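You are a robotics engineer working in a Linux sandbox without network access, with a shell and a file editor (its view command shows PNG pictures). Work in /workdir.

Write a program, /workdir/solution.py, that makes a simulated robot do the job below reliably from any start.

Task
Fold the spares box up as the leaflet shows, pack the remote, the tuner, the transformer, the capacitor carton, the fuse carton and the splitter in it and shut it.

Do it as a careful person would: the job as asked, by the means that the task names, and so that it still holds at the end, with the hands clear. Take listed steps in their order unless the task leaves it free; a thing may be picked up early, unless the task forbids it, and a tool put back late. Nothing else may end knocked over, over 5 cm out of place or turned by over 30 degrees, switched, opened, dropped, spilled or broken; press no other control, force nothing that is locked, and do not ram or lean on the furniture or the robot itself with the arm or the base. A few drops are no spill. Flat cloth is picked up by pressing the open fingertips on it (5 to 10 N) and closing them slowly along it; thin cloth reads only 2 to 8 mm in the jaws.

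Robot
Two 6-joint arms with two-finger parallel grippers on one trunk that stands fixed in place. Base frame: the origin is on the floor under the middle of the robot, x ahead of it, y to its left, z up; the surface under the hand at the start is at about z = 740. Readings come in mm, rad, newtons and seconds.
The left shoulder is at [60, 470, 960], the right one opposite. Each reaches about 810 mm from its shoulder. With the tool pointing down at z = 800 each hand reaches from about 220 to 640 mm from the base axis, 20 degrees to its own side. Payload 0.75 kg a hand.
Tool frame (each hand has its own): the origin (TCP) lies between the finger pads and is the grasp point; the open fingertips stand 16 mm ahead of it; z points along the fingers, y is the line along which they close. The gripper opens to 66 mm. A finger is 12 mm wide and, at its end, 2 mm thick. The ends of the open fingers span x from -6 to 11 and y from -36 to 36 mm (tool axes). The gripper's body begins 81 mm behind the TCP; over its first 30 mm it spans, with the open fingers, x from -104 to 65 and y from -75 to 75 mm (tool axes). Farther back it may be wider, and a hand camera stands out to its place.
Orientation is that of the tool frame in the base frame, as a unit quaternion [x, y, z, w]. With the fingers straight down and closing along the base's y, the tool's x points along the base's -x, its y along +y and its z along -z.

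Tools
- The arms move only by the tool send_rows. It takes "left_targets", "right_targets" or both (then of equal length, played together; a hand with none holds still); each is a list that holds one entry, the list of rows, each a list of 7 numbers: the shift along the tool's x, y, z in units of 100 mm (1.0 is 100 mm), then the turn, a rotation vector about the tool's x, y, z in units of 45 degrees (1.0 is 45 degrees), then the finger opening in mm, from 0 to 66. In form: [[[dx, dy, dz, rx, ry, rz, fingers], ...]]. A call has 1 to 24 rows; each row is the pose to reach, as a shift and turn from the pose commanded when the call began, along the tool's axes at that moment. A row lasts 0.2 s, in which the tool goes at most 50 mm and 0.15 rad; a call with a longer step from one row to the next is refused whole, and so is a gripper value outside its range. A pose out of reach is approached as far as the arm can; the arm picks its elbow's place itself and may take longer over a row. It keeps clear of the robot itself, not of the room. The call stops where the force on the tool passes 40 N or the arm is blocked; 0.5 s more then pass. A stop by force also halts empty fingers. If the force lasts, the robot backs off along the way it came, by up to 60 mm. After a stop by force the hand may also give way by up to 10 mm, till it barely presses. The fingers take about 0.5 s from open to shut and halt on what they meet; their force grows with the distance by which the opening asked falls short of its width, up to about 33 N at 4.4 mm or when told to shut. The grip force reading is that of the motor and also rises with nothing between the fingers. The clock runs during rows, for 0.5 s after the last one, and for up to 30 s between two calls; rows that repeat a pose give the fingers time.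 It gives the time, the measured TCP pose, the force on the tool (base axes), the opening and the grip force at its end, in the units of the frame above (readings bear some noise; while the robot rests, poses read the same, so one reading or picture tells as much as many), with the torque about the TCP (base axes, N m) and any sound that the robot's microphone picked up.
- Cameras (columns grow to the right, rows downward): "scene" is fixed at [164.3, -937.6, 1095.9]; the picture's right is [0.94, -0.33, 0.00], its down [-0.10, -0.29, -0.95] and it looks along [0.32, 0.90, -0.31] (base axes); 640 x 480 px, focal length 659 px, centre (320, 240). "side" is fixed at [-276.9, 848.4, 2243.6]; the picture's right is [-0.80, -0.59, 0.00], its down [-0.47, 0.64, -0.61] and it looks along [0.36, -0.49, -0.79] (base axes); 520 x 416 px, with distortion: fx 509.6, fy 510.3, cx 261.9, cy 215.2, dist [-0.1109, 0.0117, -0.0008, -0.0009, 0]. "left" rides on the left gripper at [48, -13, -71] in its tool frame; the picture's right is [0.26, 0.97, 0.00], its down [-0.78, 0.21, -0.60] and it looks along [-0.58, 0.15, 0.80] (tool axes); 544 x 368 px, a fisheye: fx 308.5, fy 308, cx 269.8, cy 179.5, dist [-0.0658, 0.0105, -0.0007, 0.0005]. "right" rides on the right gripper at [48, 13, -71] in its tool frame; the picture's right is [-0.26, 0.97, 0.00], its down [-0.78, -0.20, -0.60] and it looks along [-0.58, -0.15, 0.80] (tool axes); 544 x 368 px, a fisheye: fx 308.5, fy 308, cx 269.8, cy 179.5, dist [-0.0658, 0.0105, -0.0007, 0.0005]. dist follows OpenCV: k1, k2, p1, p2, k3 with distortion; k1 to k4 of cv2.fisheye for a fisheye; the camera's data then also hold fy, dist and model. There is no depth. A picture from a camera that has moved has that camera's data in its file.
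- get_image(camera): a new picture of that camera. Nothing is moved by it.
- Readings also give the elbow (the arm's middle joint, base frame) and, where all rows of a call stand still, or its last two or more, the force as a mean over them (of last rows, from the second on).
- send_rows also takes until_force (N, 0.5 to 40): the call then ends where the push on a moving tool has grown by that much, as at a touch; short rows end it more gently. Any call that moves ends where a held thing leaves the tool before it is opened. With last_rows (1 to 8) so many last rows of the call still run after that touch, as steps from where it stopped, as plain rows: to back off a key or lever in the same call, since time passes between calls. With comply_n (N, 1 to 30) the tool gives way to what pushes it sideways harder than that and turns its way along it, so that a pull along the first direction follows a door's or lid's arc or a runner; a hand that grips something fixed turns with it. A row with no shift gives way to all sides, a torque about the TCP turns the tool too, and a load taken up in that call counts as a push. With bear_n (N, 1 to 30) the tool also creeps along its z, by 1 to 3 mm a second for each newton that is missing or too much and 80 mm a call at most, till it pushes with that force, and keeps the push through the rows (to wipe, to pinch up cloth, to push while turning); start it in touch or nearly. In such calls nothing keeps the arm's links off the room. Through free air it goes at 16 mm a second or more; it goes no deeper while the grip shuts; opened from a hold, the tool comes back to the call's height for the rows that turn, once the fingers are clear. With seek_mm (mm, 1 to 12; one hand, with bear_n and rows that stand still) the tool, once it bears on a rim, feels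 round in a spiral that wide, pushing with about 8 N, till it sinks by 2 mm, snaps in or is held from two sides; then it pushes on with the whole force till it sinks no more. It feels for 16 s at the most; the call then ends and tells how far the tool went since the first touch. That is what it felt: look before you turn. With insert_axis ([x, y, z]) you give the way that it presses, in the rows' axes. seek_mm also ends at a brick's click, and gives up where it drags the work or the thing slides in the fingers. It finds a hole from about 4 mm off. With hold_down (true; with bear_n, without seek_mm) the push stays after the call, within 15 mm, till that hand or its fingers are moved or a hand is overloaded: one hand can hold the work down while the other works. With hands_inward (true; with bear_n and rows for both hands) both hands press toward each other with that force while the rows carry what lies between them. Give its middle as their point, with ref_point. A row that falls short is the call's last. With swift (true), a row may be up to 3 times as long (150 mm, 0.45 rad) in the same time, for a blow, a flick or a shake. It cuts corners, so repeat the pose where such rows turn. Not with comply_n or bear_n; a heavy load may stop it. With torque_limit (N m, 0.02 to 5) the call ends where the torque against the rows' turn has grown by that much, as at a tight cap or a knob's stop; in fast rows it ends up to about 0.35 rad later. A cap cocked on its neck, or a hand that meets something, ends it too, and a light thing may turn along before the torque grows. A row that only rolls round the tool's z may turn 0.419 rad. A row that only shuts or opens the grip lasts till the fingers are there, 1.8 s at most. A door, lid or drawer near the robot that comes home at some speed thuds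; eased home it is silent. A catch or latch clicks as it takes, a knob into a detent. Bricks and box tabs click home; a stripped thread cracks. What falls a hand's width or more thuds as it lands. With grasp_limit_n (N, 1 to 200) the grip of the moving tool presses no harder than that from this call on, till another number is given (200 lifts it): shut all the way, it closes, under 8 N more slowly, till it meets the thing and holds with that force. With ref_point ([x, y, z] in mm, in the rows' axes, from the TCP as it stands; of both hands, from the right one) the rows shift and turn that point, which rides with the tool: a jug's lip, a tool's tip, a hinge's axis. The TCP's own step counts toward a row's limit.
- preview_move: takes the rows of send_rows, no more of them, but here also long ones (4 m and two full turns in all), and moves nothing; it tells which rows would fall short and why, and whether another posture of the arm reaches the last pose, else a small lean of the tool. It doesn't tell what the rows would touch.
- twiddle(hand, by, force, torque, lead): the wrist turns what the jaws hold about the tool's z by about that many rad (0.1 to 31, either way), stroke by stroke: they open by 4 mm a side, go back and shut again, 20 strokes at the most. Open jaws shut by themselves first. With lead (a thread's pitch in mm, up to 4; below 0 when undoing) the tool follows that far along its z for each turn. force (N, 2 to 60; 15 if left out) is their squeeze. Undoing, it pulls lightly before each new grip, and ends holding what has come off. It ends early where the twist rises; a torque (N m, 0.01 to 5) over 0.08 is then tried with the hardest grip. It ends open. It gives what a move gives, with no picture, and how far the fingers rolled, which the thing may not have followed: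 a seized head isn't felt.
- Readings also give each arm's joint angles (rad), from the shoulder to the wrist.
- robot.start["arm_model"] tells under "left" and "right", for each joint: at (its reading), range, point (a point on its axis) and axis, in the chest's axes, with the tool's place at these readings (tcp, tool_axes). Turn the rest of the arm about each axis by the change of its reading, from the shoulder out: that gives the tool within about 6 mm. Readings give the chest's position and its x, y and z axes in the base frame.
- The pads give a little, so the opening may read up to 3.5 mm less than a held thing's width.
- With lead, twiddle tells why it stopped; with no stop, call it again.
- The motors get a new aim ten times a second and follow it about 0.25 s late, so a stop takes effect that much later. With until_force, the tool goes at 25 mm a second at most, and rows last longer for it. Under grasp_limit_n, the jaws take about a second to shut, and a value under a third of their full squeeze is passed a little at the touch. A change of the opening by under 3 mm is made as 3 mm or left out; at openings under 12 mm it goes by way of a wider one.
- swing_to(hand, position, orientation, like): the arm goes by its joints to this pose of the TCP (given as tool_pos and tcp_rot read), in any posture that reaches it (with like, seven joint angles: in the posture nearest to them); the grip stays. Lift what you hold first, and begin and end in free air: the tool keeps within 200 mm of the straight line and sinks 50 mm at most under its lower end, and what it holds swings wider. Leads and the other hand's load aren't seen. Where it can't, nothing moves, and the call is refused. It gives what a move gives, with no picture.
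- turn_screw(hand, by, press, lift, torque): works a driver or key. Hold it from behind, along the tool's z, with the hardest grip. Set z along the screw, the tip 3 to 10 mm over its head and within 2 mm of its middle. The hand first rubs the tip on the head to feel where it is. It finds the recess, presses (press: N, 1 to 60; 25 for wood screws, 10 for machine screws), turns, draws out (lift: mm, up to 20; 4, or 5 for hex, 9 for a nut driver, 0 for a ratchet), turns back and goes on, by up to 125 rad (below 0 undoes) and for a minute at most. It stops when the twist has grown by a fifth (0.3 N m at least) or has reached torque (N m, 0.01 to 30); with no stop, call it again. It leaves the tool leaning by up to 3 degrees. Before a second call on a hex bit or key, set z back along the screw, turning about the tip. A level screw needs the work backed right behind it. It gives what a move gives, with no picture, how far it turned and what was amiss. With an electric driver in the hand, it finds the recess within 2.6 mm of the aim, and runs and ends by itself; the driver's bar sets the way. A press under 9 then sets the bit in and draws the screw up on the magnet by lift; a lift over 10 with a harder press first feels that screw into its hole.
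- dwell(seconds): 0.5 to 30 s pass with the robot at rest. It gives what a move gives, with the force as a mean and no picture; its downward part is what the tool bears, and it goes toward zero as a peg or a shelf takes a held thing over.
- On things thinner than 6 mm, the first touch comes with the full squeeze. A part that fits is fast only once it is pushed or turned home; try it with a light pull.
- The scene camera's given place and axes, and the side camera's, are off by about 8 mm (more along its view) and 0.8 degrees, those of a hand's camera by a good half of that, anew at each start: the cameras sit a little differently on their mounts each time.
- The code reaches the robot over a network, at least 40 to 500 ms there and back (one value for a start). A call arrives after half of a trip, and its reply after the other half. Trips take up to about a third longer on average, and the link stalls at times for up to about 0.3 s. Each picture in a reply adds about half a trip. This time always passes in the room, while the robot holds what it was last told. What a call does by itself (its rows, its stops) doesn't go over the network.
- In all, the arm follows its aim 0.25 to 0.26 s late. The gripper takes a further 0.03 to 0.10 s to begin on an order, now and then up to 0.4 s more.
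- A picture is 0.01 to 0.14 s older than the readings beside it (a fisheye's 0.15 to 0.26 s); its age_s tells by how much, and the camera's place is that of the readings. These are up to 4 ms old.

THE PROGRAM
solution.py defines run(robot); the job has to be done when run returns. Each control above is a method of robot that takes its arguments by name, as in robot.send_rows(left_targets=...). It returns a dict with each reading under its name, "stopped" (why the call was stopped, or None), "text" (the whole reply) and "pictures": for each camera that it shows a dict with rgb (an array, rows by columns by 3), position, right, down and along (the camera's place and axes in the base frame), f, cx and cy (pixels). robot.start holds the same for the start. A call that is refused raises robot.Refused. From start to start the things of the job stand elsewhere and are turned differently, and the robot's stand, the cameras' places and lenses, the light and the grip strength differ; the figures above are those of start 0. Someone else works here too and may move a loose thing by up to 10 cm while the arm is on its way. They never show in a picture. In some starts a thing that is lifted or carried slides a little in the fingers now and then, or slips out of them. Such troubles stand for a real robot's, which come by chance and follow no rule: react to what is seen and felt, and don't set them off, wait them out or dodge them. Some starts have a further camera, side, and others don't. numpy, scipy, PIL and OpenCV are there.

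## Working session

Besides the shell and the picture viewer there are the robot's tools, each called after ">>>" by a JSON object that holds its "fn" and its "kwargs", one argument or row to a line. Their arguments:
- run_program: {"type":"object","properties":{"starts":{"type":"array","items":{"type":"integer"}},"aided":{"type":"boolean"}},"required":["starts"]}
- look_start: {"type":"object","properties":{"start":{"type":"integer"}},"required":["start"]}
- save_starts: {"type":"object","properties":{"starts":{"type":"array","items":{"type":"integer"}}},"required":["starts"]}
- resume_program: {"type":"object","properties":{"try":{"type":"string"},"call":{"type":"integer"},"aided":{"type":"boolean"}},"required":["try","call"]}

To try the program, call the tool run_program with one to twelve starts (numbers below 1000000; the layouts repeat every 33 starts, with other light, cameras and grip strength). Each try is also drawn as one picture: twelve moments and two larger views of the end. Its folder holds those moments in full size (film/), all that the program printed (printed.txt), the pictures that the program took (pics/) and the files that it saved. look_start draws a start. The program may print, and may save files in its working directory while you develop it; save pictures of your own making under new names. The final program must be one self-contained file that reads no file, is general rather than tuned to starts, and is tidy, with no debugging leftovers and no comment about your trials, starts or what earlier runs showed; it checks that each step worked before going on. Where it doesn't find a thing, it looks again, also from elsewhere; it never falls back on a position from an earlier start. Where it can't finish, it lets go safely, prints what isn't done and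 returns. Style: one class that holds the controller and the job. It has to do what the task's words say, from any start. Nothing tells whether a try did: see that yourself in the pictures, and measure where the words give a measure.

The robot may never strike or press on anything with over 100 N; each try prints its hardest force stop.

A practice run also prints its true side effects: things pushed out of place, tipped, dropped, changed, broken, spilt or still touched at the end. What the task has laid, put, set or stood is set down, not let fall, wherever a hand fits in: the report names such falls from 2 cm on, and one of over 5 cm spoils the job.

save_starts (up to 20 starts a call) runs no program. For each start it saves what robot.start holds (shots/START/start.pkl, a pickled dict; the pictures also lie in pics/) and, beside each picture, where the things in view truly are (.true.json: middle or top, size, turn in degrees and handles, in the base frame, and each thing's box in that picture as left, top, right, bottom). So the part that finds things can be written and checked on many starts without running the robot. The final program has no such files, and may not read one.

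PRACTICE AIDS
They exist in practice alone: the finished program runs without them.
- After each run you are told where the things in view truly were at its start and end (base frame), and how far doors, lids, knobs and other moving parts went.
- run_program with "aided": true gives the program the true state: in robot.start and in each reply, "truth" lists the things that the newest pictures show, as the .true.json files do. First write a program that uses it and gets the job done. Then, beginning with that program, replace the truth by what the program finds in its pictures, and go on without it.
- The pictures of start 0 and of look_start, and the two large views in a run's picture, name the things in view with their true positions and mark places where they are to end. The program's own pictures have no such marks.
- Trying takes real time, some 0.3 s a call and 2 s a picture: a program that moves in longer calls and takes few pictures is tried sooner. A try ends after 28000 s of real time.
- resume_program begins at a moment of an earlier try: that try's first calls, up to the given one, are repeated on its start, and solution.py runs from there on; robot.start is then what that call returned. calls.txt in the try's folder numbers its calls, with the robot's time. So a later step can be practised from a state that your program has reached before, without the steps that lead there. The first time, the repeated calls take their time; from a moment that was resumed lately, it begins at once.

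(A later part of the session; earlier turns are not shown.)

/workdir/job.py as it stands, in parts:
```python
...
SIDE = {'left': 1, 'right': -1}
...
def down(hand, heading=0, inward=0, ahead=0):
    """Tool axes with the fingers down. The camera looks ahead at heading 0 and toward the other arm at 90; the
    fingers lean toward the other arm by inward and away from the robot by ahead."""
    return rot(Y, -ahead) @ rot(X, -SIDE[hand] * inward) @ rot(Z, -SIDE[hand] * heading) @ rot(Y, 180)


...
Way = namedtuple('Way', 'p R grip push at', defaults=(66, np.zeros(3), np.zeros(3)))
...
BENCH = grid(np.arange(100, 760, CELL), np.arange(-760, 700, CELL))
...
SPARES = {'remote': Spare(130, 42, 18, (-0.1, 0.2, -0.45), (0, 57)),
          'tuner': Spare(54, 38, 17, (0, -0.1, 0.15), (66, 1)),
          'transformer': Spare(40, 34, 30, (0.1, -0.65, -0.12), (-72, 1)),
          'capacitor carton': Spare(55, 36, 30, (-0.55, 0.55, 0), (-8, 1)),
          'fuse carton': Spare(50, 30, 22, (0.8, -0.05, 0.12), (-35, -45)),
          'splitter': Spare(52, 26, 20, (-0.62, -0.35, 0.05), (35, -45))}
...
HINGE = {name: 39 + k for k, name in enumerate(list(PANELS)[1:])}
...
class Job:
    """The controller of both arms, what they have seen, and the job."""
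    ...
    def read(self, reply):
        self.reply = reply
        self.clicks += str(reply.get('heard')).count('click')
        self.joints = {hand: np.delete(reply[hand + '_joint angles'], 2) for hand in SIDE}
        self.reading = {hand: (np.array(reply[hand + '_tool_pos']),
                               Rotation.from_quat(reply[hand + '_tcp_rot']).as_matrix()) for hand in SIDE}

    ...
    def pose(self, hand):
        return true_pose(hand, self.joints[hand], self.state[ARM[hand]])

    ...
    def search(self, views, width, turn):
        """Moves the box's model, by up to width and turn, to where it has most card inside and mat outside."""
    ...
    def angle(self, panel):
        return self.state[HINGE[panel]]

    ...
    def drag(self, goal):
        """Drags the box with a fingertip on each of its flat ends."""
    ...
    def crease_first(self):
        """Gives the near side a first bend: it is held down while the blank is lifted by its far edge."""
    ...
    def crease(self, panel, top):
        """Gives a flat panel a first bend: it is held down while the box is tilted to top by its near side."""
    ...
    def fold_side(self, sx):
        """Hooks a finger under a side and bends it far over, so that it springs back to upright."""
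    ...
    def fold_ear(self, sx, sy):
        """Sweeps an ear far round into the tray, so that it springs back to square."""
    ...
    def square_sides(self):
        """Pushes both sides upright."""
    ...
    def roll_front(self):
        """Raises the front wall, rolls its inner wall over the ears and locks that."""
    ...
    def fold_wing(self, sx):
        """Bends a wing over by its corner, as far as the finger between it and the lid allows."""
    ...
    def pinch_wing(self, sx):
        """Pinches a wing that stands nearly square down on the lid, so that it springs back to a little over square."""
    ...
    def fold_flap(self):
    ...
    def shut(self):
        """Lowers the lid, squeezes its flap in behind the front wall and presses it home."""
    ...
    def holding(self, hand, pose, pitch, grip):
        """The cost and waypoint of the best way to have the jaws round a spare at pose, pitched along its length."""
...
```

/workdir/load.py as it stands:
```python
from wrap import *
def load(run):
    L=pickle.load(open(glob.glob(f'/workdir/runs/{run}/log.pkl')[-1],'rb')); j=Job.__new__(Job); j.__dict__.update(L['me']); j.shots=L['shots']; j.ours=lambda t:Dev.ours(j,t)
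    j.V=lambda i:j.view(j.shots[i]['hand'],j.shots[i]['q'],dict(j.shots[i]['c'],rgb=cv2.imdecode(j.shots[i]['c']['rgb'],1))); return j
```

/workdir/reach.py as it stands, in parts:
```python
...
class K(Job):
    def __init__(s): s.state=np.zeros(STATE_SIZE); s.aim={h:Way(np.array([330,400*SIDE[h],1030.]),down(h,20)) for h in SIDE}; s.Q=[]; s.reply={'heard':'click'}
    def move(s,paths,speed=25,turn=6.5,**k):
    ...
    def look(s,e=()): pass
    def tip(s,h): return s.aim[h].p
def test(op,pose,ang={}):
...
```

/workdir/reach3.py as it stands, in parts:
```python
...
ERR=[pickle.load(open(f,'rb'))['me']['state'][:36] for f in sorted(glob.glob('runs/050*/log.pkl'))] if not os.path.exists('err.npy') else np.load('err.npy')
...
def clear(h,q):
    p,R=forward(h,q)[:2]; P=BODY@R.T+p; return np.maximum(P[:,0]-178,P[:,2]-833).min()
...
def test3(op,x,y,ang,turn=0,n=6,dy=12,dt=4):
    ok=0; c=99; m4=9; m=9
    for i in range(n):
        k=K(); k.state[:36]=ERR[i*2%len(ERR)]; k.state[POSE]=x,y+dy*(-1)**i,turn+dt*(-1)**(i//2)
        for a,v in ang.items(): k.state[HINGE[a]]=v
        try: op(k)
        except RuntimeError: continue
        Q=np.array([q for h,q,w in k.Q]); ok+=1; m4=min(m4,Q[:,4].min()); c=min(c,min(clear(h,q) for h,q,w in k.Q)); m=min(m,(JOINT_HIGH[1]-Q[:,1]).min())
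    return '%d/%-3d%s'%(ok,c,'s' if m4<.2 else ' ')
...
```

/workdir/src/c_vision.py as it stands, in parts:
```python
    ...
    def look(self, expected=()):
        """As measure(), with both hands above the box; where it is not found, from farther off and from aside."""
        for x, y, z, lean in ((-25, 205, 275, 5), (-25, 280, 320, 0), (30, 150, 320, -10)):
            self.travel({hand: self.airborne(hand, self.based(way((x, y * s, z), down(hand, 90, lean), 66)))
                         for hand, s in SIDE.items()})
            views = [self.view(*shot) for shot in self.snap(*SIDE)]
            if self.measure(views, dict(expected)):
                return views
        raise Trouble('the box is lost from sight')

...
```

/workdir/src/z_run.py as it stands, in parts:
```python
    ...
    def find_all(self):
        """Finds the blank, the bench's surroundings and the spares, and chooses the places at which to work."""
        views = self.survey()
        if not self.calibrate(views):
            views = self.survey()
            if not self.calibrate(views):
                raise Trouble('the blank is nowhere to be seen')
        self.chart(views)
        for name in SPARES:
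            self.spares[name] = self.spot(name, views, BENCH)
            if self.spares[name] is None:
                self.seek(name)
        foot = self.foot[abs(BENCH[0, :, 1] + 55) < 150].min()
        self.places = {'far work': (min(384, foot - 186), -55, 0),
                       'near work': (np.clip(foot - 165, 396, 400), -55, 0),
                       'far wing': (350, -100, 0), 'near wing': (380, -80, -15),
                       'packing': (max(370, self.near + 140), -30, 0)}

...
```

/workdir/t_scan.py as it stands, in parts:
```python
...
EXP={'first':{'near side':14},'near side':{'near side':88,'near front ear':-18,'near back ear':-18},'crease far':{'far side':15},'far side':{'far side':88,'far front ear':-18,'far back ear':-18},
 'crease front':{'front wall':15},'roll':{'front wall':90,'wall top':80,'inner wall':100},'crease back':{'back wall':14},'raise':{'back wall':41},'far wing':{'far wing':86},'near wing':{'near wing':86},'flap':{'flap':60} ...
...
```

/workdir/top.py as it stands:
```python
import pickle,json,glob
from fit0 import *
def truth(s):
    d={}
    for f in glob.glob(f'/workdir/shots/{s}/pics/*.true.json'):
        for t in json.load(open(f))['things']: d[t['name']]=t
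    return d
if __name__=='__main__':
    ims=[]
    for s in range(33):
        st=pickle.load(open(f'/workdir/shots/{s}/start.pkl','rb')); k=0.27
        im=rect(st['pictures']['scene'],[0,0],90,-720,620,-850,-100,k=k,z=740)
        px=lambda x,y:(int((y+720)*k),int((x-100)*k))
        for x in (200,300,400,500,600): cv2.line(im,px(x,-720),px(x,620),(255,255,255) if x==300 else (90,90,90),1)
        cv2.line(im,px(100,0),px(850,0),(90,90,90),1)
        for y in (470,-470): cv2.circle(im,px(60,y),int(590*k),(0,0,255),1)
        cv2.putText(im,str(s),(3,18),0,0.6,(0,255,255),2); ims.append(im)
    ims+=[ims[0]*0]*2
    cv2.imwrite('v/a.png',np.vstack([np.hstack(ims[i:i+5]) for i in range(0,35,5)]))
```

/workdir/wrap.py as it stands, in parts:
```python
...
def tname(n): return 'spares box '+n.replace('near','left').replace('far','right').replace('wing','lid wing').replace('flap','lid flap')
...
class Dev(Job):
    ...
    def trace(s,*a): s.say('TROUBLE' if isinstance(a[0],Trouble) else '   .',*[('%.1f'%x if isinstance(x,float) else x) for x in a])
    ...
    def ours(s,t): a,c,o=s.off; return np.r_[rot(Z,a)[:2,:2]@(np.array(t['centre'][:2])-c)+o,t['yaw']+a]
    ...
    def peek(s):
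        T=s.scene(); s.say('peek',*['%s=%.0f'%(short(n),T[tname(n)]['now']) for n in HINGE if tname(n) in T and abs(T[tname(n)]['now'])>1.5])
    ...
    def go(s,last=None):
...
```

View /workdir/v/m.png

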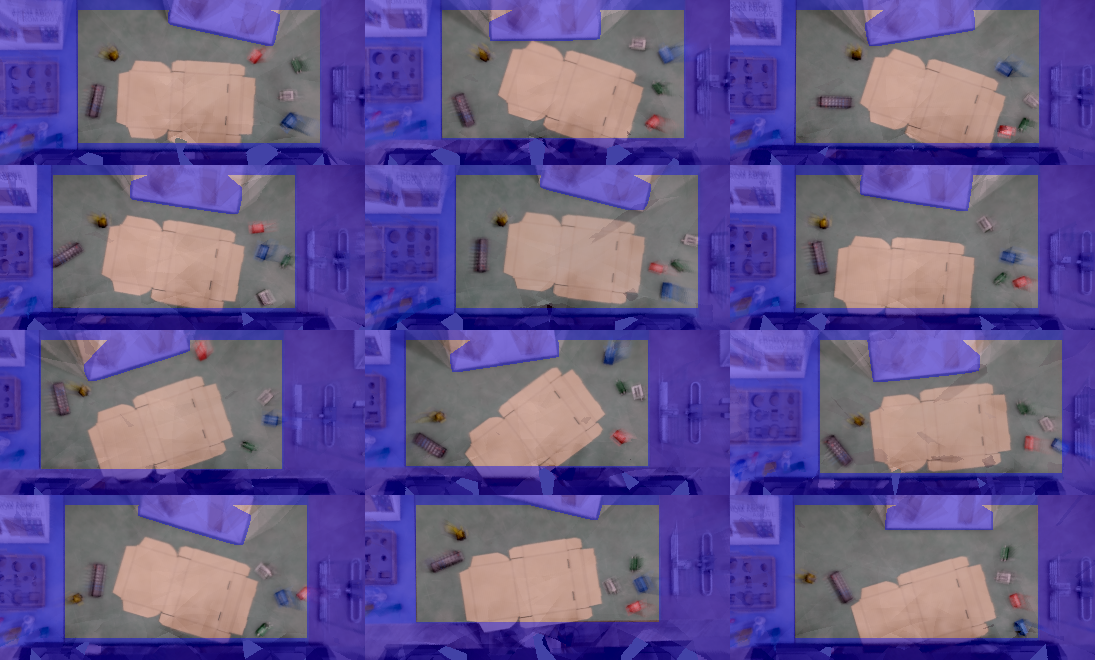

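```bash
cd /workdir && sed -i "s/min(384, foot - 186)/min(384, foot - 190)/; s/np.clip(foot - 165, 396, 400)/np.clip(foot - 168, 396, 400)/" src/z_run.py && ./build && python - <<'EOF'
s=open('reach.py').read()
s=s.replace("s.reply={'heard':'click'}","s.reply={'heard':'click','left_opening':9,'right_opening':9}; s.clicks=0")
s=s.replace("    def tip(s,h)","    def trace(s,*a): pass\n    def peek(s): pass\n    def tip(s,h)")
open('reach.py','w').write(s)
EOF
cat > t_r.py <<'EOF'
from reach3 import *
from top import truth
A={'near side':88,'far side':17,'back wall':12,'far back ear':-41,'far front ear':-41,'near back ear':-20,'near front ear':-20}
ops=dict(first=lambda k:k.crease_first(),sideN=lambda k:k.fold_side(-1),crF=lambda k:k.crease('far side',36),sideF=lambda k:k.fold_side(1),eNF=lambda k:k.fold_ear(-1,-1),eFF=lambda k:k.fold_ear(1,-1),eNB=lambda k:k.fold_ear(-1,1),eFB=lambda k:k.fold_ear(1,1),
      sq=lambda k:k.square_sides(),crFW=lambda k:k.crease('front wall',36),roll=lambda k:k.roll_front(),crBW=lambda k:k.crease('back wall',42))
print('   ',*('%-6s'%n for n in ops))
for x in (362,376,388,392,396,408): print(x,*(test3(op,x,-55,A if n!='sideN' else {'near side':14}) for n,op in ops.items()))
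print('reroll',test3(lambda k:k.roll_front(),400,-55,{'front wall':51,'wall top':55,'inner wall':46}))
B={'back wall':41}
for x,y,t,sx in ((350,-100,0,1),(358,-100,0,1),(342,-100,0,1),(380,-80,-15,-1),(372,-80,-15,-1),(388,-80,-15,-1)):
    print(x,y,t,test3(lambda k:k.fold_wing(sx),x,y,B,t),test3(lambda k:k.pinch_wing(sx),x,y,B,t))
for x in (362,370,396): print(x,test3(lambda k:k.fold_flap(),x,-30,B),test3(lambda k:k.shut(),x,-30,B),test3(lambda k:k.shut(),x,-30,{'back wall':51,'lid':21,'flap':76}))
o=[]
for n in range(33):
    t=truth(n)['spares box']; s=pickle.load(open(f'shots/{n}/start.pkl','rb'))
    T=truth(n); o.append((n,t['centre'][:2],t['yaw']))
print(o[:3],o[3],o[8])
EOF
python t_r.py
```

```text
    first  sideN  crF    sideF  eNF    eFF    eNB    eFB    sq     crFW   roll   crBW  
362 6/5    6/0    6/-5 s 6/94   6/2    6/68   6/6    6/69   6/26   6/-15  6/93   6/-21 
376 6/9    6/0    6/-2 s 6/99   6/4    6/82   6/6    6/83   6/29   6/-9   6/99   6/-7  
388 6/19   6/3    6/3    6/99   6/4    6/94   6/8    6/95   6/31   6/2    6/99   6/3   
392 6/23   6/3    6/7    6/99   6/4    6/98   6/8    6/99   6/32   6/6    6/99   6/5   Traceback (most recent call last):
  File "/workdir/t_r.py", line 7, in <module>
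    for x in (362,376,388,392,396,408): print(x,*(test3(op,x,-55,A if n!='sideN' else {'near side':14}) for n,op in ops.items()))
                                        ~~~~~^^^^^^^^^^^^^^^^^^^^^^^^^^^^^^^^^^^^^^^^^^^^^^^^^^^^^^^^^^^^^^^^^^^^^^^^^^^^^^^^^^^^
  File "/workdir/t_r.py", line 7, in <genexpr>
    for x in (362,376,388,392,396,408): print(x,*(test3(op,x,-55,A if n!='sideN' else {'near side':14}) for n,op in ops.items()))
                                                  ~~~~~^^^^^^^^^^^^^^^^^^^^^^^^^^^^^^^^^^^^^^^^^^^^^^^^
  File "/workdir/reach3.py", line 14, in test3
    try: op(k)
         ~~^^^
  File "/workdir/t_r.py", line 4, in <lambda>
    ops=dict(first=lambda k:k.crease_first(),sideN=lambda k:k.fold_side(-1),crF=lambda k:k.crease('far side',36),sideF=lambda k:k.fold_side(1),eNF=lambda k:k.fold_ear(-1,-1),eFF=lambda k:k.fold_ear(1,-1),eNB=lambda k:k.fold_ear(-1,1),eFB=lambda k:k.fold_ear(1,1),
                                                                                                                                                                                                                                                       ~~~~~~~~~~^^^^^
  File "/workdir/job.py", line 858, in fold_ear
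    self.land({hand: arc(first, gap=8), OTHER[hand]: holder})
    ~~~~~~~~~^^^^^^^^^^^^^^^^^^^^^^^^^^^^^^^^^^^^^^^^^^^^^^^^
  File "/workdir/job.py", line 709, in land
    self.work(ways, 5)
    ~~~~~~~~~^^^^^^^^^
  File "/workdir/job.py", line 702, in work
    self.move({hand: list(map(self.based, path if isinstance(path, list) else [path]))
    ~~~~~~~~~^^^^^^^^^^^^^^^^^^^^^^^^^^^^^^^^^^^^^^^^^^^^^^^^^^^^^^^^^^^^^^^^^^^^^^^^^
               for hand, path in paths.items()}, speed, **options)
               ^^^^^^^^^^^^^^^^^^^^^^^^^^^^^^^^^^^^^^^^^^^^^^^^^^^
  File "/workdir/reach.py", line 8, in move
    for h,w in row.items(): s.Q.append((h,s.joints_for(h,w),w)); s.aim[h]=w
                                          ~~~~~~~~~~~~^^^^^
  File "/workdir/job.py", line 339, in joints_for
    raise Trouble(f'the {hand} hand cannot reach {way.p.round()}')
job.Trouble: the left hand cannot reach [579.   6. 761.]
```

```bash
cd /workdir && sed -i 's/except RuntimeError/except Trouble/' reach.py reach3.py && sed -i 's/(362,376,388,392,396,408)/(396,408)/' t_r.py && python t_r.py
```

```text
    first  sideN  crF    sideF  eNF    eFF    eNB    eFB    sq     crFW   roll   crBW  
396 6/27   6/3    6/11   6/99   6/5    6/99   6/8    5/99   6/36   6/10   6/99   6/9   
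408 5/39   6/9    6/23   6/99   6/14   6/99   6/15   5/99   6/48   6/22   6/99   6/22  
reroll 6/99  
350 -100 0 6/86   6/86  
358 -100 0 6/94   6/94  
342 -100 0 6/78   6/78  
380 -80 -15 6/50   6/66  
372 -80 -15 6/49   6/63  
388 -80 -15 6/50   6/67  
362 6/87   6/76   6/88  
370 6/87   6/82   6/96  
396 6/99   6/99   6/99  
[(0, [394.0, -49.0], -6.0), (1, [347.0, -124.0], -4.0), (2, [384.0, -214.0], -7.0)] (3, [388.0, -42.0], 36.0) (8, [316.0, -151.0], 16.0)
```

```bash
cd /workdir && cat > t_r.py <<'EOF'
from reach3 import *
from top import truth
def det(op,x,y,t,i,A):
    k=K(); k.state[:36]=ERR[i]; k.state[POSE]=x,y,t
    for a,v in A.items(): k.state[HINGE[a]]=v
    try: op(k)
    except Trouble as e: return str(e)[4:],len(k.Q)
    Q=[(int(clear(h,q)),h[0],I(w.p-[x,y,740]),n) for n,(h,q,w) in enumerate(k.Q)]
    q=np.array([q for h,q,w in k.Q if h=='left']); 
    return min(Q,key=lambda a:a[0]),'q4 %.2f'%min(q[4] for h,q,w in k.Q),'lim %.2f'%np.minimum(JOINT_HIGH-q,q-JOINT_LOW).min()
for i in range(0,12,3):
    print(det(lambda k:k.fold_side(-1),394,-55,3,i,{'near side':14}),det(lambda k:k.fold_ear(-1,-1),394,-55,-3,i,{'near front ear':-18}))
    print('  ',det(lambda k:k.pinch_wing(-1),380,-80,-15,i,{'back wall':41}),det(lambda k:k.pinch_wing(1),350,-100,0,i,{'back wall':41}))
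o=[]
for n in range(33):
    t=truth(n)['spares box']; r=det(lambda k:k.drag((380,-55,0)),*t['centre'][:2],t['yaw'],n%12,{}); o.append((n,r[0][0],r[1]))
print(o)
print(det(lambda k:k.drag((400,-55,0)),365,-55,0,0,{}),det(lambda k:k.drag((368,-55,0)),400,-55,0,0,{}))
EOF
python t_r.py
```

```text
((3, 'l', '(-172,41,4)', 6), 'q4 0.56', 'lim 0.45') ((15, 'r', '(-157,-115,18)', 6), 'q4 0.33', 'lim 0.36')
   ((85, 'l', '(-23,273,124)', 6), 'q4 0.34', 'lim 0.68') ((104, 'r', '(0,-10,90)', 0), 'q4 0.47', 'lim 0.49')
((3, 'l', '(-172,41,4)', 6), 'q4 0.59', 'lim 0.44') ((8, 'r', '(-157,-115,18)', 6), 'q4 0.32', 'lim 0.35')
   ((82, 'l', '(-23,273,124)', 6), 'q4 0.34', 'lim 0.68') ((88, 'r', '(0,-10,3)', 3), 'q4 0.47', 'lim 0.49')
((5, 'l', '(-172,41,4)', 6), 'q4 0.55', 'lim 0.43') ((8, 'r', '(-157,-115,18)', 6), 'q4 0.28', 'lim 0.35')
   ((85, 'l', '(-23,273,124)', 6), 'q4 0.29', 'lim 0.69') ((89, 'r', '(0,-10,3)', 3), 'q4 0.42', 'lim 0.49')
((9, 'l', '(-172,41,4)', 6), 'q4 0.58', 'lim 0.44') ((9, 'r', '(-157,-115,18)', 6), 'q4 0.31', 'lim 0.35')
   ((87, 'l', '(-23,273,124)', 6), 'q4 0.33', 'lim 0.69') ((91, 'r', '(0,-10,53)', 1), 'q4 0.46', 'lim 0.48')
[(0, 110, 'q4 0.55'), (1, 156, 'q4 0.69'), (2, 106, 'q4 0.63'), (3, 32, 'q4 0.30'), (4, 95, 'q4 0.54'), (5, 105, 'q4 0.54'), (6, 147, 'q4 0.65'), (7, 146, 'q4 0.71'), (8, 68, 'q4 0.62'), (9, 54, 'q4 0.50'), (10, 90, 'q4 0.60'), (11, 53, 'q4 0.47'), (12, 76, 'q4 0.42'), (13, 74, 'q4 0.49'), (14, 130, 'q4 0.68'), (15, 96, 'q4 0.54'), (16, 52, 'q4 0.32'), (17, 122, 'q4 0.64'), (18, 127, 'q4 0.61'), (19, 84, 'q4 0.57'), (20, 128, 'q4 0.68'), (21, 69, 'q4 0.45'), (22, 132, 'q4 0.61'), (23, 112, 'q4 0.60'), (24, 94, 'q4 0.50'), (25, 123, 'q4 0.61'), (26, 116, 'q4 0.66'), (27, 91, 'q4 0.51'), (28, 40, 'q4 0.46'), (29, 63, 'q4 0.40'),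 (30, 150, 'q4 0.65'), (31, 78, 'q4 0.51'), (32, 117, 'q4 0.65')]
((158, 'l', '(35,298,90)', 0), 'q4 0.68', 'lim 0.59') ((126, 'l', '(-32,298,3)', 14), 'q4 0.62', 'lim 0.66')
```

```bash
cd /workdir && cat > dry2.py <<'EOF'
# whole job with a perfect fake robot, from logged surveys: dry2.py run ...
from load import *
from dryrun import Fake
import os; os.chdir('/tmp')
class D(Dev):
    def measure(s,views,expected):
        for n in expected: s.state[HINGE[n]]=expected[n]
        s.share=1; return True
    def spot(s,name,*a): return s.spares[name]
    def view(s,*a): pass
    def snap(s,*h): return []
    def look(s,e=()): return Job.look(s,e)
    def scene(s): return {}
    def save(s): pass
    def survey(s): return s.VV
    def calibrate(s,v): s.share=1; return True
    def chart(s,v): pass
class F(Fake):
    def send_rows(s,**k):
        r=super().send_rows(**k); r['left_opening']=r['right_opening']=30; r['heard']='click, click'; return r
for run in sys.argv[1:]:
    j=load(run); n=int(run.split('start')[1]); V=[j.V(i) for i in range(18)]; j.state=j.shots[18]['state'].copy(); j.chart(V); j.spares={k:j.spot(k,V,BENCH) for k in SPARES}
    f=F(n); d=D(f); d.VV=V
    for k in 'state near left right foot free obstacles spares'.split(): setattr(d,k,getattr(j,k))
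    d.aim={h:Way(*d.pose(h)) for h in SIDE}; d.go()
    L=open('log.txt').read().split('\n')
    print(n,'t=%d'%f.t,'calls',d.n,'q4 %.2f'%min(x[4][4] for x in f.trace),[l for l in L if re.search('FAIL|Error|File|TROUB',l)],'costs',*dict.fromkeys(re.findall(r'\. (\w{3})[a-z ]* (\d+)\.\d (\w)','\n'.join(L))).keys().__iter__() if 0 else ['%s%s%s'%m for m in dict.fromkeys(re.findall(r'\. ([a-z]{3})[a-z ]* (\d+)\.\d (\w)','\n'.join(L)))])
EOF
sed -i "s/\*dict.fromkeys(re.findall(r'\\\\. (\\\\w{3}).*if 0 else /*/" dry2.py; time python dry2.py $(ls runs | grep ^050)
```

```text
1 t=1066 calls 511 q4 0.31 [] costs rem0l tra0l rem1l tun2r tra1l cap1r fus1r spl1r
12 t=1067 calls 511 q4 0.32 [] costs rem1l tra1l tun2r cap1r fus1r spl1r
15 t=1103 calls 526 q4 0.34 [] costs rem1l tra0l fus10r tun1r tra1l cap1r fus1r spl1r
18 t=1052 calls 497 q4 0.33 [] costs tra1l rem1l tun9r cap1r fus2r spl1r
2 t=1081 calls 515 q4 0.31 [] costs rem0l tra0l rem1l tun2r tra1l cap1r fus2r spl2r
26 t=1037 calls 493 q4 0.29 [] costs tra1l rem1l tun1r cap2r fus1r spl2r
27 t=895 calls 430 q4 0.30 ['430 FAILED pack the fuse carton the fuse carton cannot be taken'] costs spl0r rem1l tun1r tra2l cap2r
3 t=1010 calls 477 q4 0.33 [] costs rem2l tun0r tra2l cap8r fus2r spl1r
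30 t=1090 calls 515 q4 0.35 [] costs rem1l tra1l tun1r cap2r fus2r spl1r
31 t=1040 calls 493 q4 0.31 [] costs rem0l rem1l tun1r tra1l cap1r fus2r spl10r
5 t=1072 calls 513 q4 0.29 [] costs rem1l tun0r tun2r tra1l cap1r fus1r spl1r
8 t=1054 calls 497 q4 0.32 [] costs rem1l tun2r tra2l cap9r fus2r spl1r
real	2m42.577s
user	2m41.219s
sys	0m1.386s
```

```bash
cd /workdir && cat > t_meas.py <<'EOF'
# measure() on logged looks: after the step (ok) and before it (no)
from load import *
from t_scan import EXP
import collections
D=collections.defaultdict(list)
for run in sys.argv[1:]:
    j=load(run); L=[i for i,s in enumerate(j.shots) if 'after' in s]
    for p,i in zip(L,L[1:]):
        s=j.shots[i]; tag=s['tag']; b=j.shots[p]['after']
        if tag=='drag':
            j.state=s['state'].copy(); ok=j.measure([j.V(i-1),j.V(i)],{}); D['drag','ok'].append('%s%d'%('' if ok else 'X',np.abs(j.state[POSE]-j.ours(s['all']['spares box'])).max())); continue
        if tag not in EXP: continue
        n=list(EXP[tag])[0]
        if abs(s['after'][HINGE[n]]-b[HINGE[n]])<4: continue
        for k,idx in (('ok',i),('no',p)):
            j.state=b.copy()
            if k=='ok': j.state[POSE]=s['state'][POSE]
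            ok=j.measure([j.V(idx-1),j.V(idx)],EXP[tag]); T=j.shots[idx]['all']; t=T.get(tname(n),{}).get('now',0)
            e=np.abs(j.state[POSE]-j.ours(T['spares box'])).max()
            D[tag,k].append('%s%d/%d%s'%('' if ok else 'X',round(t),round(j.angle(n)),'(e%d)'%e if e>3 else ''))
for t in dict.fromkeys(k[0] for k in D): print('%-12s'%t,*D[t,'ok'],'|',*D[t,'no'])
EOF
time python t_meas.py 047_start0 049_start0 050_start{1,2,3,8,12,18,30}
```

```text
drag         1 1 1 1 1 1 1 0 1 0 1 0 1 0 0 0 |
first        6/11 9/8 8/9 0/-1 9/10 16/17 16/16 | 0/4 0/0 0/1 0/2 0/0 0/1 0/1
near side    6/8 87/86 86/85 88/86 87/85 86/85 | 6/10 9/8 8/9 9/10 16/17 16/17
far side     8/7 87/85 88/85 87/85 93/91 89/87 | 0/-1 16/16 16/18 16/20 16/16 16/21
ear 1 -1     84/87 84/87 87/83 84/85 86/86 85/86 | -10/-11 -12/-13 -14/-15 -14/-14 -37/-39 -23/-23
ear -1 1     88/88 87/89 88/88 87/88 89/89 89/88 | -18/-17 -13/-12 -10/-11 -16/-16 -13/-12 -10/-9
ear 1 1      89/87 91/87 92/88 90/88 90/88 | -10/-10 -12/-11 -14/-14 -14/-14 -23/-22
crease front 16/17 15/15 16/17 16/16 16/17 | 0/1 0/0 0/1 0/0 0/1
roll         90/89 51/50 90/87 90/86 90/88 | 16/17 15/15 16/17 16/17 16/17
crease back  14/13 13/13 13/14 14/13 | 0/0 0/-1 0/1 0/0
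raise        40/39 40/43 40/41 40/41 | 14/12 13/15 13/14 14/15
far wing     86/83 86/84 85/82 86/83 | 1/1 1/0 1/1 1/1
near wing    84/82 83/82 81/81 83/83 | 1/2 1/2 1/2 1/3
flap         -7/42 58/60 59/42 58/60 58/58 | -7/60 -7/39 -6/60 -9/60 -6/59
shut         90/90 29/45 50/48 52/47 | 38/36 37/40 38/41 37/36
crease far   16/15 16/15 16/19 16/15 16/16 | 0/-1 1/1 0/1 1/1 1/3
ear -1 -1    85/87 87/88 85/87 87/85 84/86 | -13/-14 -10/-10 -16/-16 -13/-13 -10/-11
real	2m9.065s
user	2m6.381s
sys	0m3.119s
```

```bash
cd /workdir && python - <<'EOF'
s=open('src/c_vision.py').read()
s=s.replace("((-25, 205, 275, 5), (-25, 280, 320, 0), (30, 150, 320, -10))","((-25, 210, 290, 0), (-25, 280, 320, 0), (30, 150, 320, -10))")
s=s.replace("way((x, y * s, z), down(hand, 90, lean), 66)","way((x, 20 + y * s, z), down(hand, 90, lean), 66)")
open('src/c_vision.py','w').write(s)
EOF
./build; cat > t_it2.py <<'EOF'
from reach3 import *
from top import truth
k=K(); k.bumps=lambda w:0; k.state[POSE]=370,-30,0
for n in range(33):
    T=truth(n); o=[]
    for name,sp in SPARES.items():
        if name not in T: o.append(name[:3]+'?'); continue
        t=T[name]; pose=np.r_[t['centre'][:2],t['yaw']]
        def best(across,P): return min((k.holding(h,pose+[0,0,across],p,(sp.length if across else sp.width)+16)[0],h[0],p) for h in SIDE for p in P)
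        a=best(0,range(-30,31,10))
        if a[0]>7: o.append('%s%s %.0f%s%d | wide %.0f%s%d | across %.0f%s%d'%(name[:3],I(pose),*a,*best(0,range(-50,51,10)),*best(90,range(-50,51,10))))
    if o: print(n,o)
print(truth(0)['tuner'],truth(0)['splitter'],truth(0)['transformer'])
EOF
python t_it2.py
```

```text
27 ['fus(663,-108,-157) infl-30 | wide 14r-40 | across infl-50']
{'name': 'tuner', 'centre': [415.0, -426.0, 748.0], 'size': [63.0, 38.0, 17.0], 'yaw': -163.0, 'tilt': 0, 'foot_top_z': [740.0, 757.0], 'box': [-47, 35, -16, 87]} {'name': 'splitter', 'centre': [327.0, -318.0, 750.0], 'size': [61.0, 26.0, 20.0], 'yaw': 14.0, 'tilt': 0, 'foot_top_z': [740.0, 760.0], 'box': [-32, -36, 27, 41]} {'name': 'transformer', 'centre': [597.0, 379.0, 756.0], 'size': [40.0, 36.0, 32.0], 'yaw': -124.0, 'tilt': 0, 'foot_top_z': [740.0, 772.0]}
```

```bash
cd /workdir && ls && cat solution.py && cat wrap.py && wc -l src/*.py job.py
```

```text
__pycache__
build
cal0.py
cal1.pkl
cal1.py
cal2.py
cal3.pkl
cal3.py
cal4.py
cam.py
cams.pkl
col.py
collect44.py
crop.py
dP.npy
dP4.npy
design.py
dev.py
dev2.py
dry.py
dry2.py
dryrun.py
err.npy
fing.py
fit0.py
job.py
kin.py
kp0.py
lag0.py
lag1.py
lag2.py
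lag3.py
lay.py
leaf.py
leaf2.py
lf
lg
load.py
load45.py
lq
ls_
mask_left.npy
mask_right.npy
mont.py
ops.py
ops2.py
ov.py
parts.py
pics
plat.py
qerr.py
reach.py
reach2.py
reach3.py
runs
sc.py
scan.pkl
shots
solution.py
src
src_050
st
st2
start0
t_cal.py
t_col.py
t_it.py
t_it2.py
t_leaf.py
t_map.py
t_map2.py
t_meas.py
t_plan.py
t_r.py
t_scan.py
t_scan2.py
t_show.py
t_spot.py
t_spot2.py
t_vis.py
top.py
v
wing1.py
wrap.py
import sys; sys.path.insert(0,'/workdir')
from wrap import *
def run(robot):
    d=Dev(robot); d.TRUE_HINGES=False
    d.go(last=None)
"""development wrapper: logs calls, truth and pictures; keeps the state for resuming"""
import sys,os,pickle,re,glob,traceback; sys.path.insert(0,'/workdir')
from job import *
import job
np.set_printoptions(precision=1,suppress=True,linewidth=250)
TN={'front wall':'fW','wall top':'Wt','inner wall':'iW','back wall':'bW','lid':'lid','flap':'flap'}
def tname(n): return 'spares box '+n.replace('near','left').replace('far','right').replace('wing','lid wing').replace('flap','lid flap')
def short(n): return TN.get(n) or ''.join(w[0] for w in n.split())
def I(v): return '('+','.join('%d'%round(x) for x in np.ravel(v))+')'
class Tap:
    def __init__(s,r,d): s.r,s.d,s.start,s.Refused=r,d,r.start,r.Refused
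    def __getattr__(s,name):
        def f(**kw):
            r=getattr(s.r,name)(**kw); s.d.n+=1; s.d.note(r)
            odd=[k+': '+str(r[k])[:110] for k in r if k not in s.d.keys and not re.search('mean force|allow a turn|stops so|taken',k)]
            if odd or r['stopped']: s.d.say('!!',(r['stopped'] or '')[:160],*odd)
            return r
        return f
def key(r): return '/workdir/st2/%.1f_%d.pkl'%(r['time_s'],round(sum(r['left_joint angles'])*20))
class Dev(Job):
    TRUE_HINGES=False; SCENE=True
    def __init__(s,robot):
        s.f=open('log.txt','w'); s.n=0; s.truth={}; s.fresh={}; s.shots=[]; s.off=None; s.note(robot.start); s.t0=dict(s.truth); s.keys=set(robot.start); s.done=[]; s.tag=''; s.start0=robot.start
        if robot.start['time_s']>0:
            t=robot.start['time_s']; c=[f for f in glob.glob('/workdir/st2/*.pkl') if abs(float(os.path.basename(f).split('_')[0])-t)<1.5]; L=[pickle.load(open(f,'rb')) for f in sorted(c,key=os.path.getmtime)[::-1]]
            s.read(robot.start); d=min(L,key=lambda d:round(sum(abs(d['joints'][h]-s.joints[h]).sum() for h in SIDE),2))
            s.__dict__.update(d); s.robot=Tap(robot,s); s.read(robot.start); s.say('resumed after',s.done[-1:],t)
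        else: super().__init__(Tap(robot,s))
    def keep(s):
        s.wait(.5); os.makedirs('/workdir/st2',exist_ok=True)
        d={k:v for k,v in s.__dict__.items() if k not in('f','robot','shots','reply','start0')}
        if hasattr(s.robot.r,'swing_to'): pickle.dump(d,open(key(s.reply),'wb'))
        s.say('KEPT',s.tag,'t=%d'%s.reply['time_s'])
    def note(s,r):
        if 'truth' in r: s.fresh={t['name']:t for t in r['truth']}; s.truth.update(s.fresh)
    def say(s,*a): print(s.n,*a,file=s.f,flush=True)
    def trace(s,*a): s.say('TROUBLE' if isinstance(a[0],Trouble) else '   .',*[('%.1f'%x if isinstance(x,float) else x) for x in a])
    def snap(s,*hands):
        r=super().snap(*hands)
        for hand,q,c in r:
            d=dict(c); d['rgb']=cv2.imencode('.png',c['rgb'])[1]
            s.shots.append(dict(n=s.n,hand=hand,q=q.copy(),c=d,truth=dict(s.fresh),state=s.state.copy(),tag=s.tag))
        return r
    def save(s): pickle.dump(dict(shots=s.shots,t0=s.t0,me={k:v for k,v in s.__dict__.items() if k not in('f','robot','shots','reply','start0')}),open('log.pkl','wb'))
    def tie(s):
        if 'spares box' in s.truth: t=s.truth['spares box']; s.off=(s.state[38]-t['yaw'],np.array(t['centre'][:2]),s.state[36:38].copy())
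    def ours(s,t): a,c,o=s.off; return np.r_[rot(Z,a)[:2,:2]@(np.array(t['centre'][:2])-c)+o,t['yaw']+a]
    def local(s,p): return (p-[*s.state[36:38],TABLE])@rot(Z,s.state[38])
    def move(s,paths,*a,**k):
        super().move(paths,*a,**k)
        if not s.tag.startswith('find'): s.say('   m',*['%s %s e%s g%d'%(h[0],I(s.local(s.tip(h))),I((s.tip(h)-s.aim[h].p)@rot(Z,s.state[38])),s.reply[h+'_opening'])+(' SING' if s.joints[h][4]<.2 else '') for h in paths])
    def scene(s):
        s.robot.get_image(camera='scene'); return s.fresh
    def peek(s):
        T=s.scene(); s.say('peek',*['%s=%.0f'%(short(n),T[tname(n)]['now']) for n in HINGE if tname(n) in T and abs(T[tname(n)]['now'])>1.5])
    def look(s,expected=(),**k):
        T=dict(s.scene()) if expected and s.SCENE else {}
        r=super().look(expected,**k)
        if s.off is None: return r
        T.update(s.shots[-1]['truth']); s.shots[-1]['expected']=dict(expected)
        s.shots[-1]['all']=dict(s.truth); s.shots[-1]['after']=s.state.copy(); o=[]
        for n,i in HINGE.items():
            t=T.get(tname(n))
            if t and (n in expected or abs(t['now']-s.state[i])>4): o.append('%s%s=%.0f/%.0f'%('*'*(n in expected),short(n),t['now'],s.state[i]))
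            elif n in expected: o.append('*%s=?/%.0f'%(short(n),s.state[i]))
            if t and s.TRUE_HINGES: s.state[i]=t['now']
        s.say('LOOK',s.tag,'%.2f'%s.share,I(s.state[POSE]),'err',s.state[POSE]-s.ours(s.truth['spares box']),*o); return r
    def inspect(s,name,*a):
        r=super().inspect(name,*a)
        if name in s.truth and s.off: s.say('SEEN',name,I(s.spares[name]),'err',I(np.r_[(s.spares[name]-s.ours(s.truth[name]))[:2],((s.spares[name]-s.ours(s.truth[name]))[2]+90)%180-90]),r)
        return r
    def go(s,last=None):
        try:
            for name,f,*a in s.steps():
                if name in s.done: continue
                s.tag=name; f(*a)
                if not s.done:
                    s.tie(); s.say('share %.2f'%s.share,I(s.state[POSE]),'mat',s.near,s.right,s.left,'far',s.places['far work'][0],*[k[:3]+(I(p) if p is not None else '?')+(' e%d'%np.hypot(*(p-s.ours(s.truth[k]))[:2]) if s.off and p is not None and k in s.truth else '') for k,p in s.spares.items()])
                s.done.append(name); s.keep()
                if name==last: break
            else: s.wait(10); s.peek(); s.say('FINISHED')
        except Exception as e: s.say('FAILED',s.tag,traceback.format_exc()[-600:] if not isinstance(e,Trouble) else e); s.scene()
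        finally: s.save()
   279 src/a_head.py
   164 src/b_motion.py
   180 src/c_vision.py
    59 src/d_map.py
    89 src/e_work.py
   156 src/f_tray.py
   135 src/g_lid.py
   171 src/h_spares.py
    83 src/z_run.py
  1316 job.py
  2632 total
```

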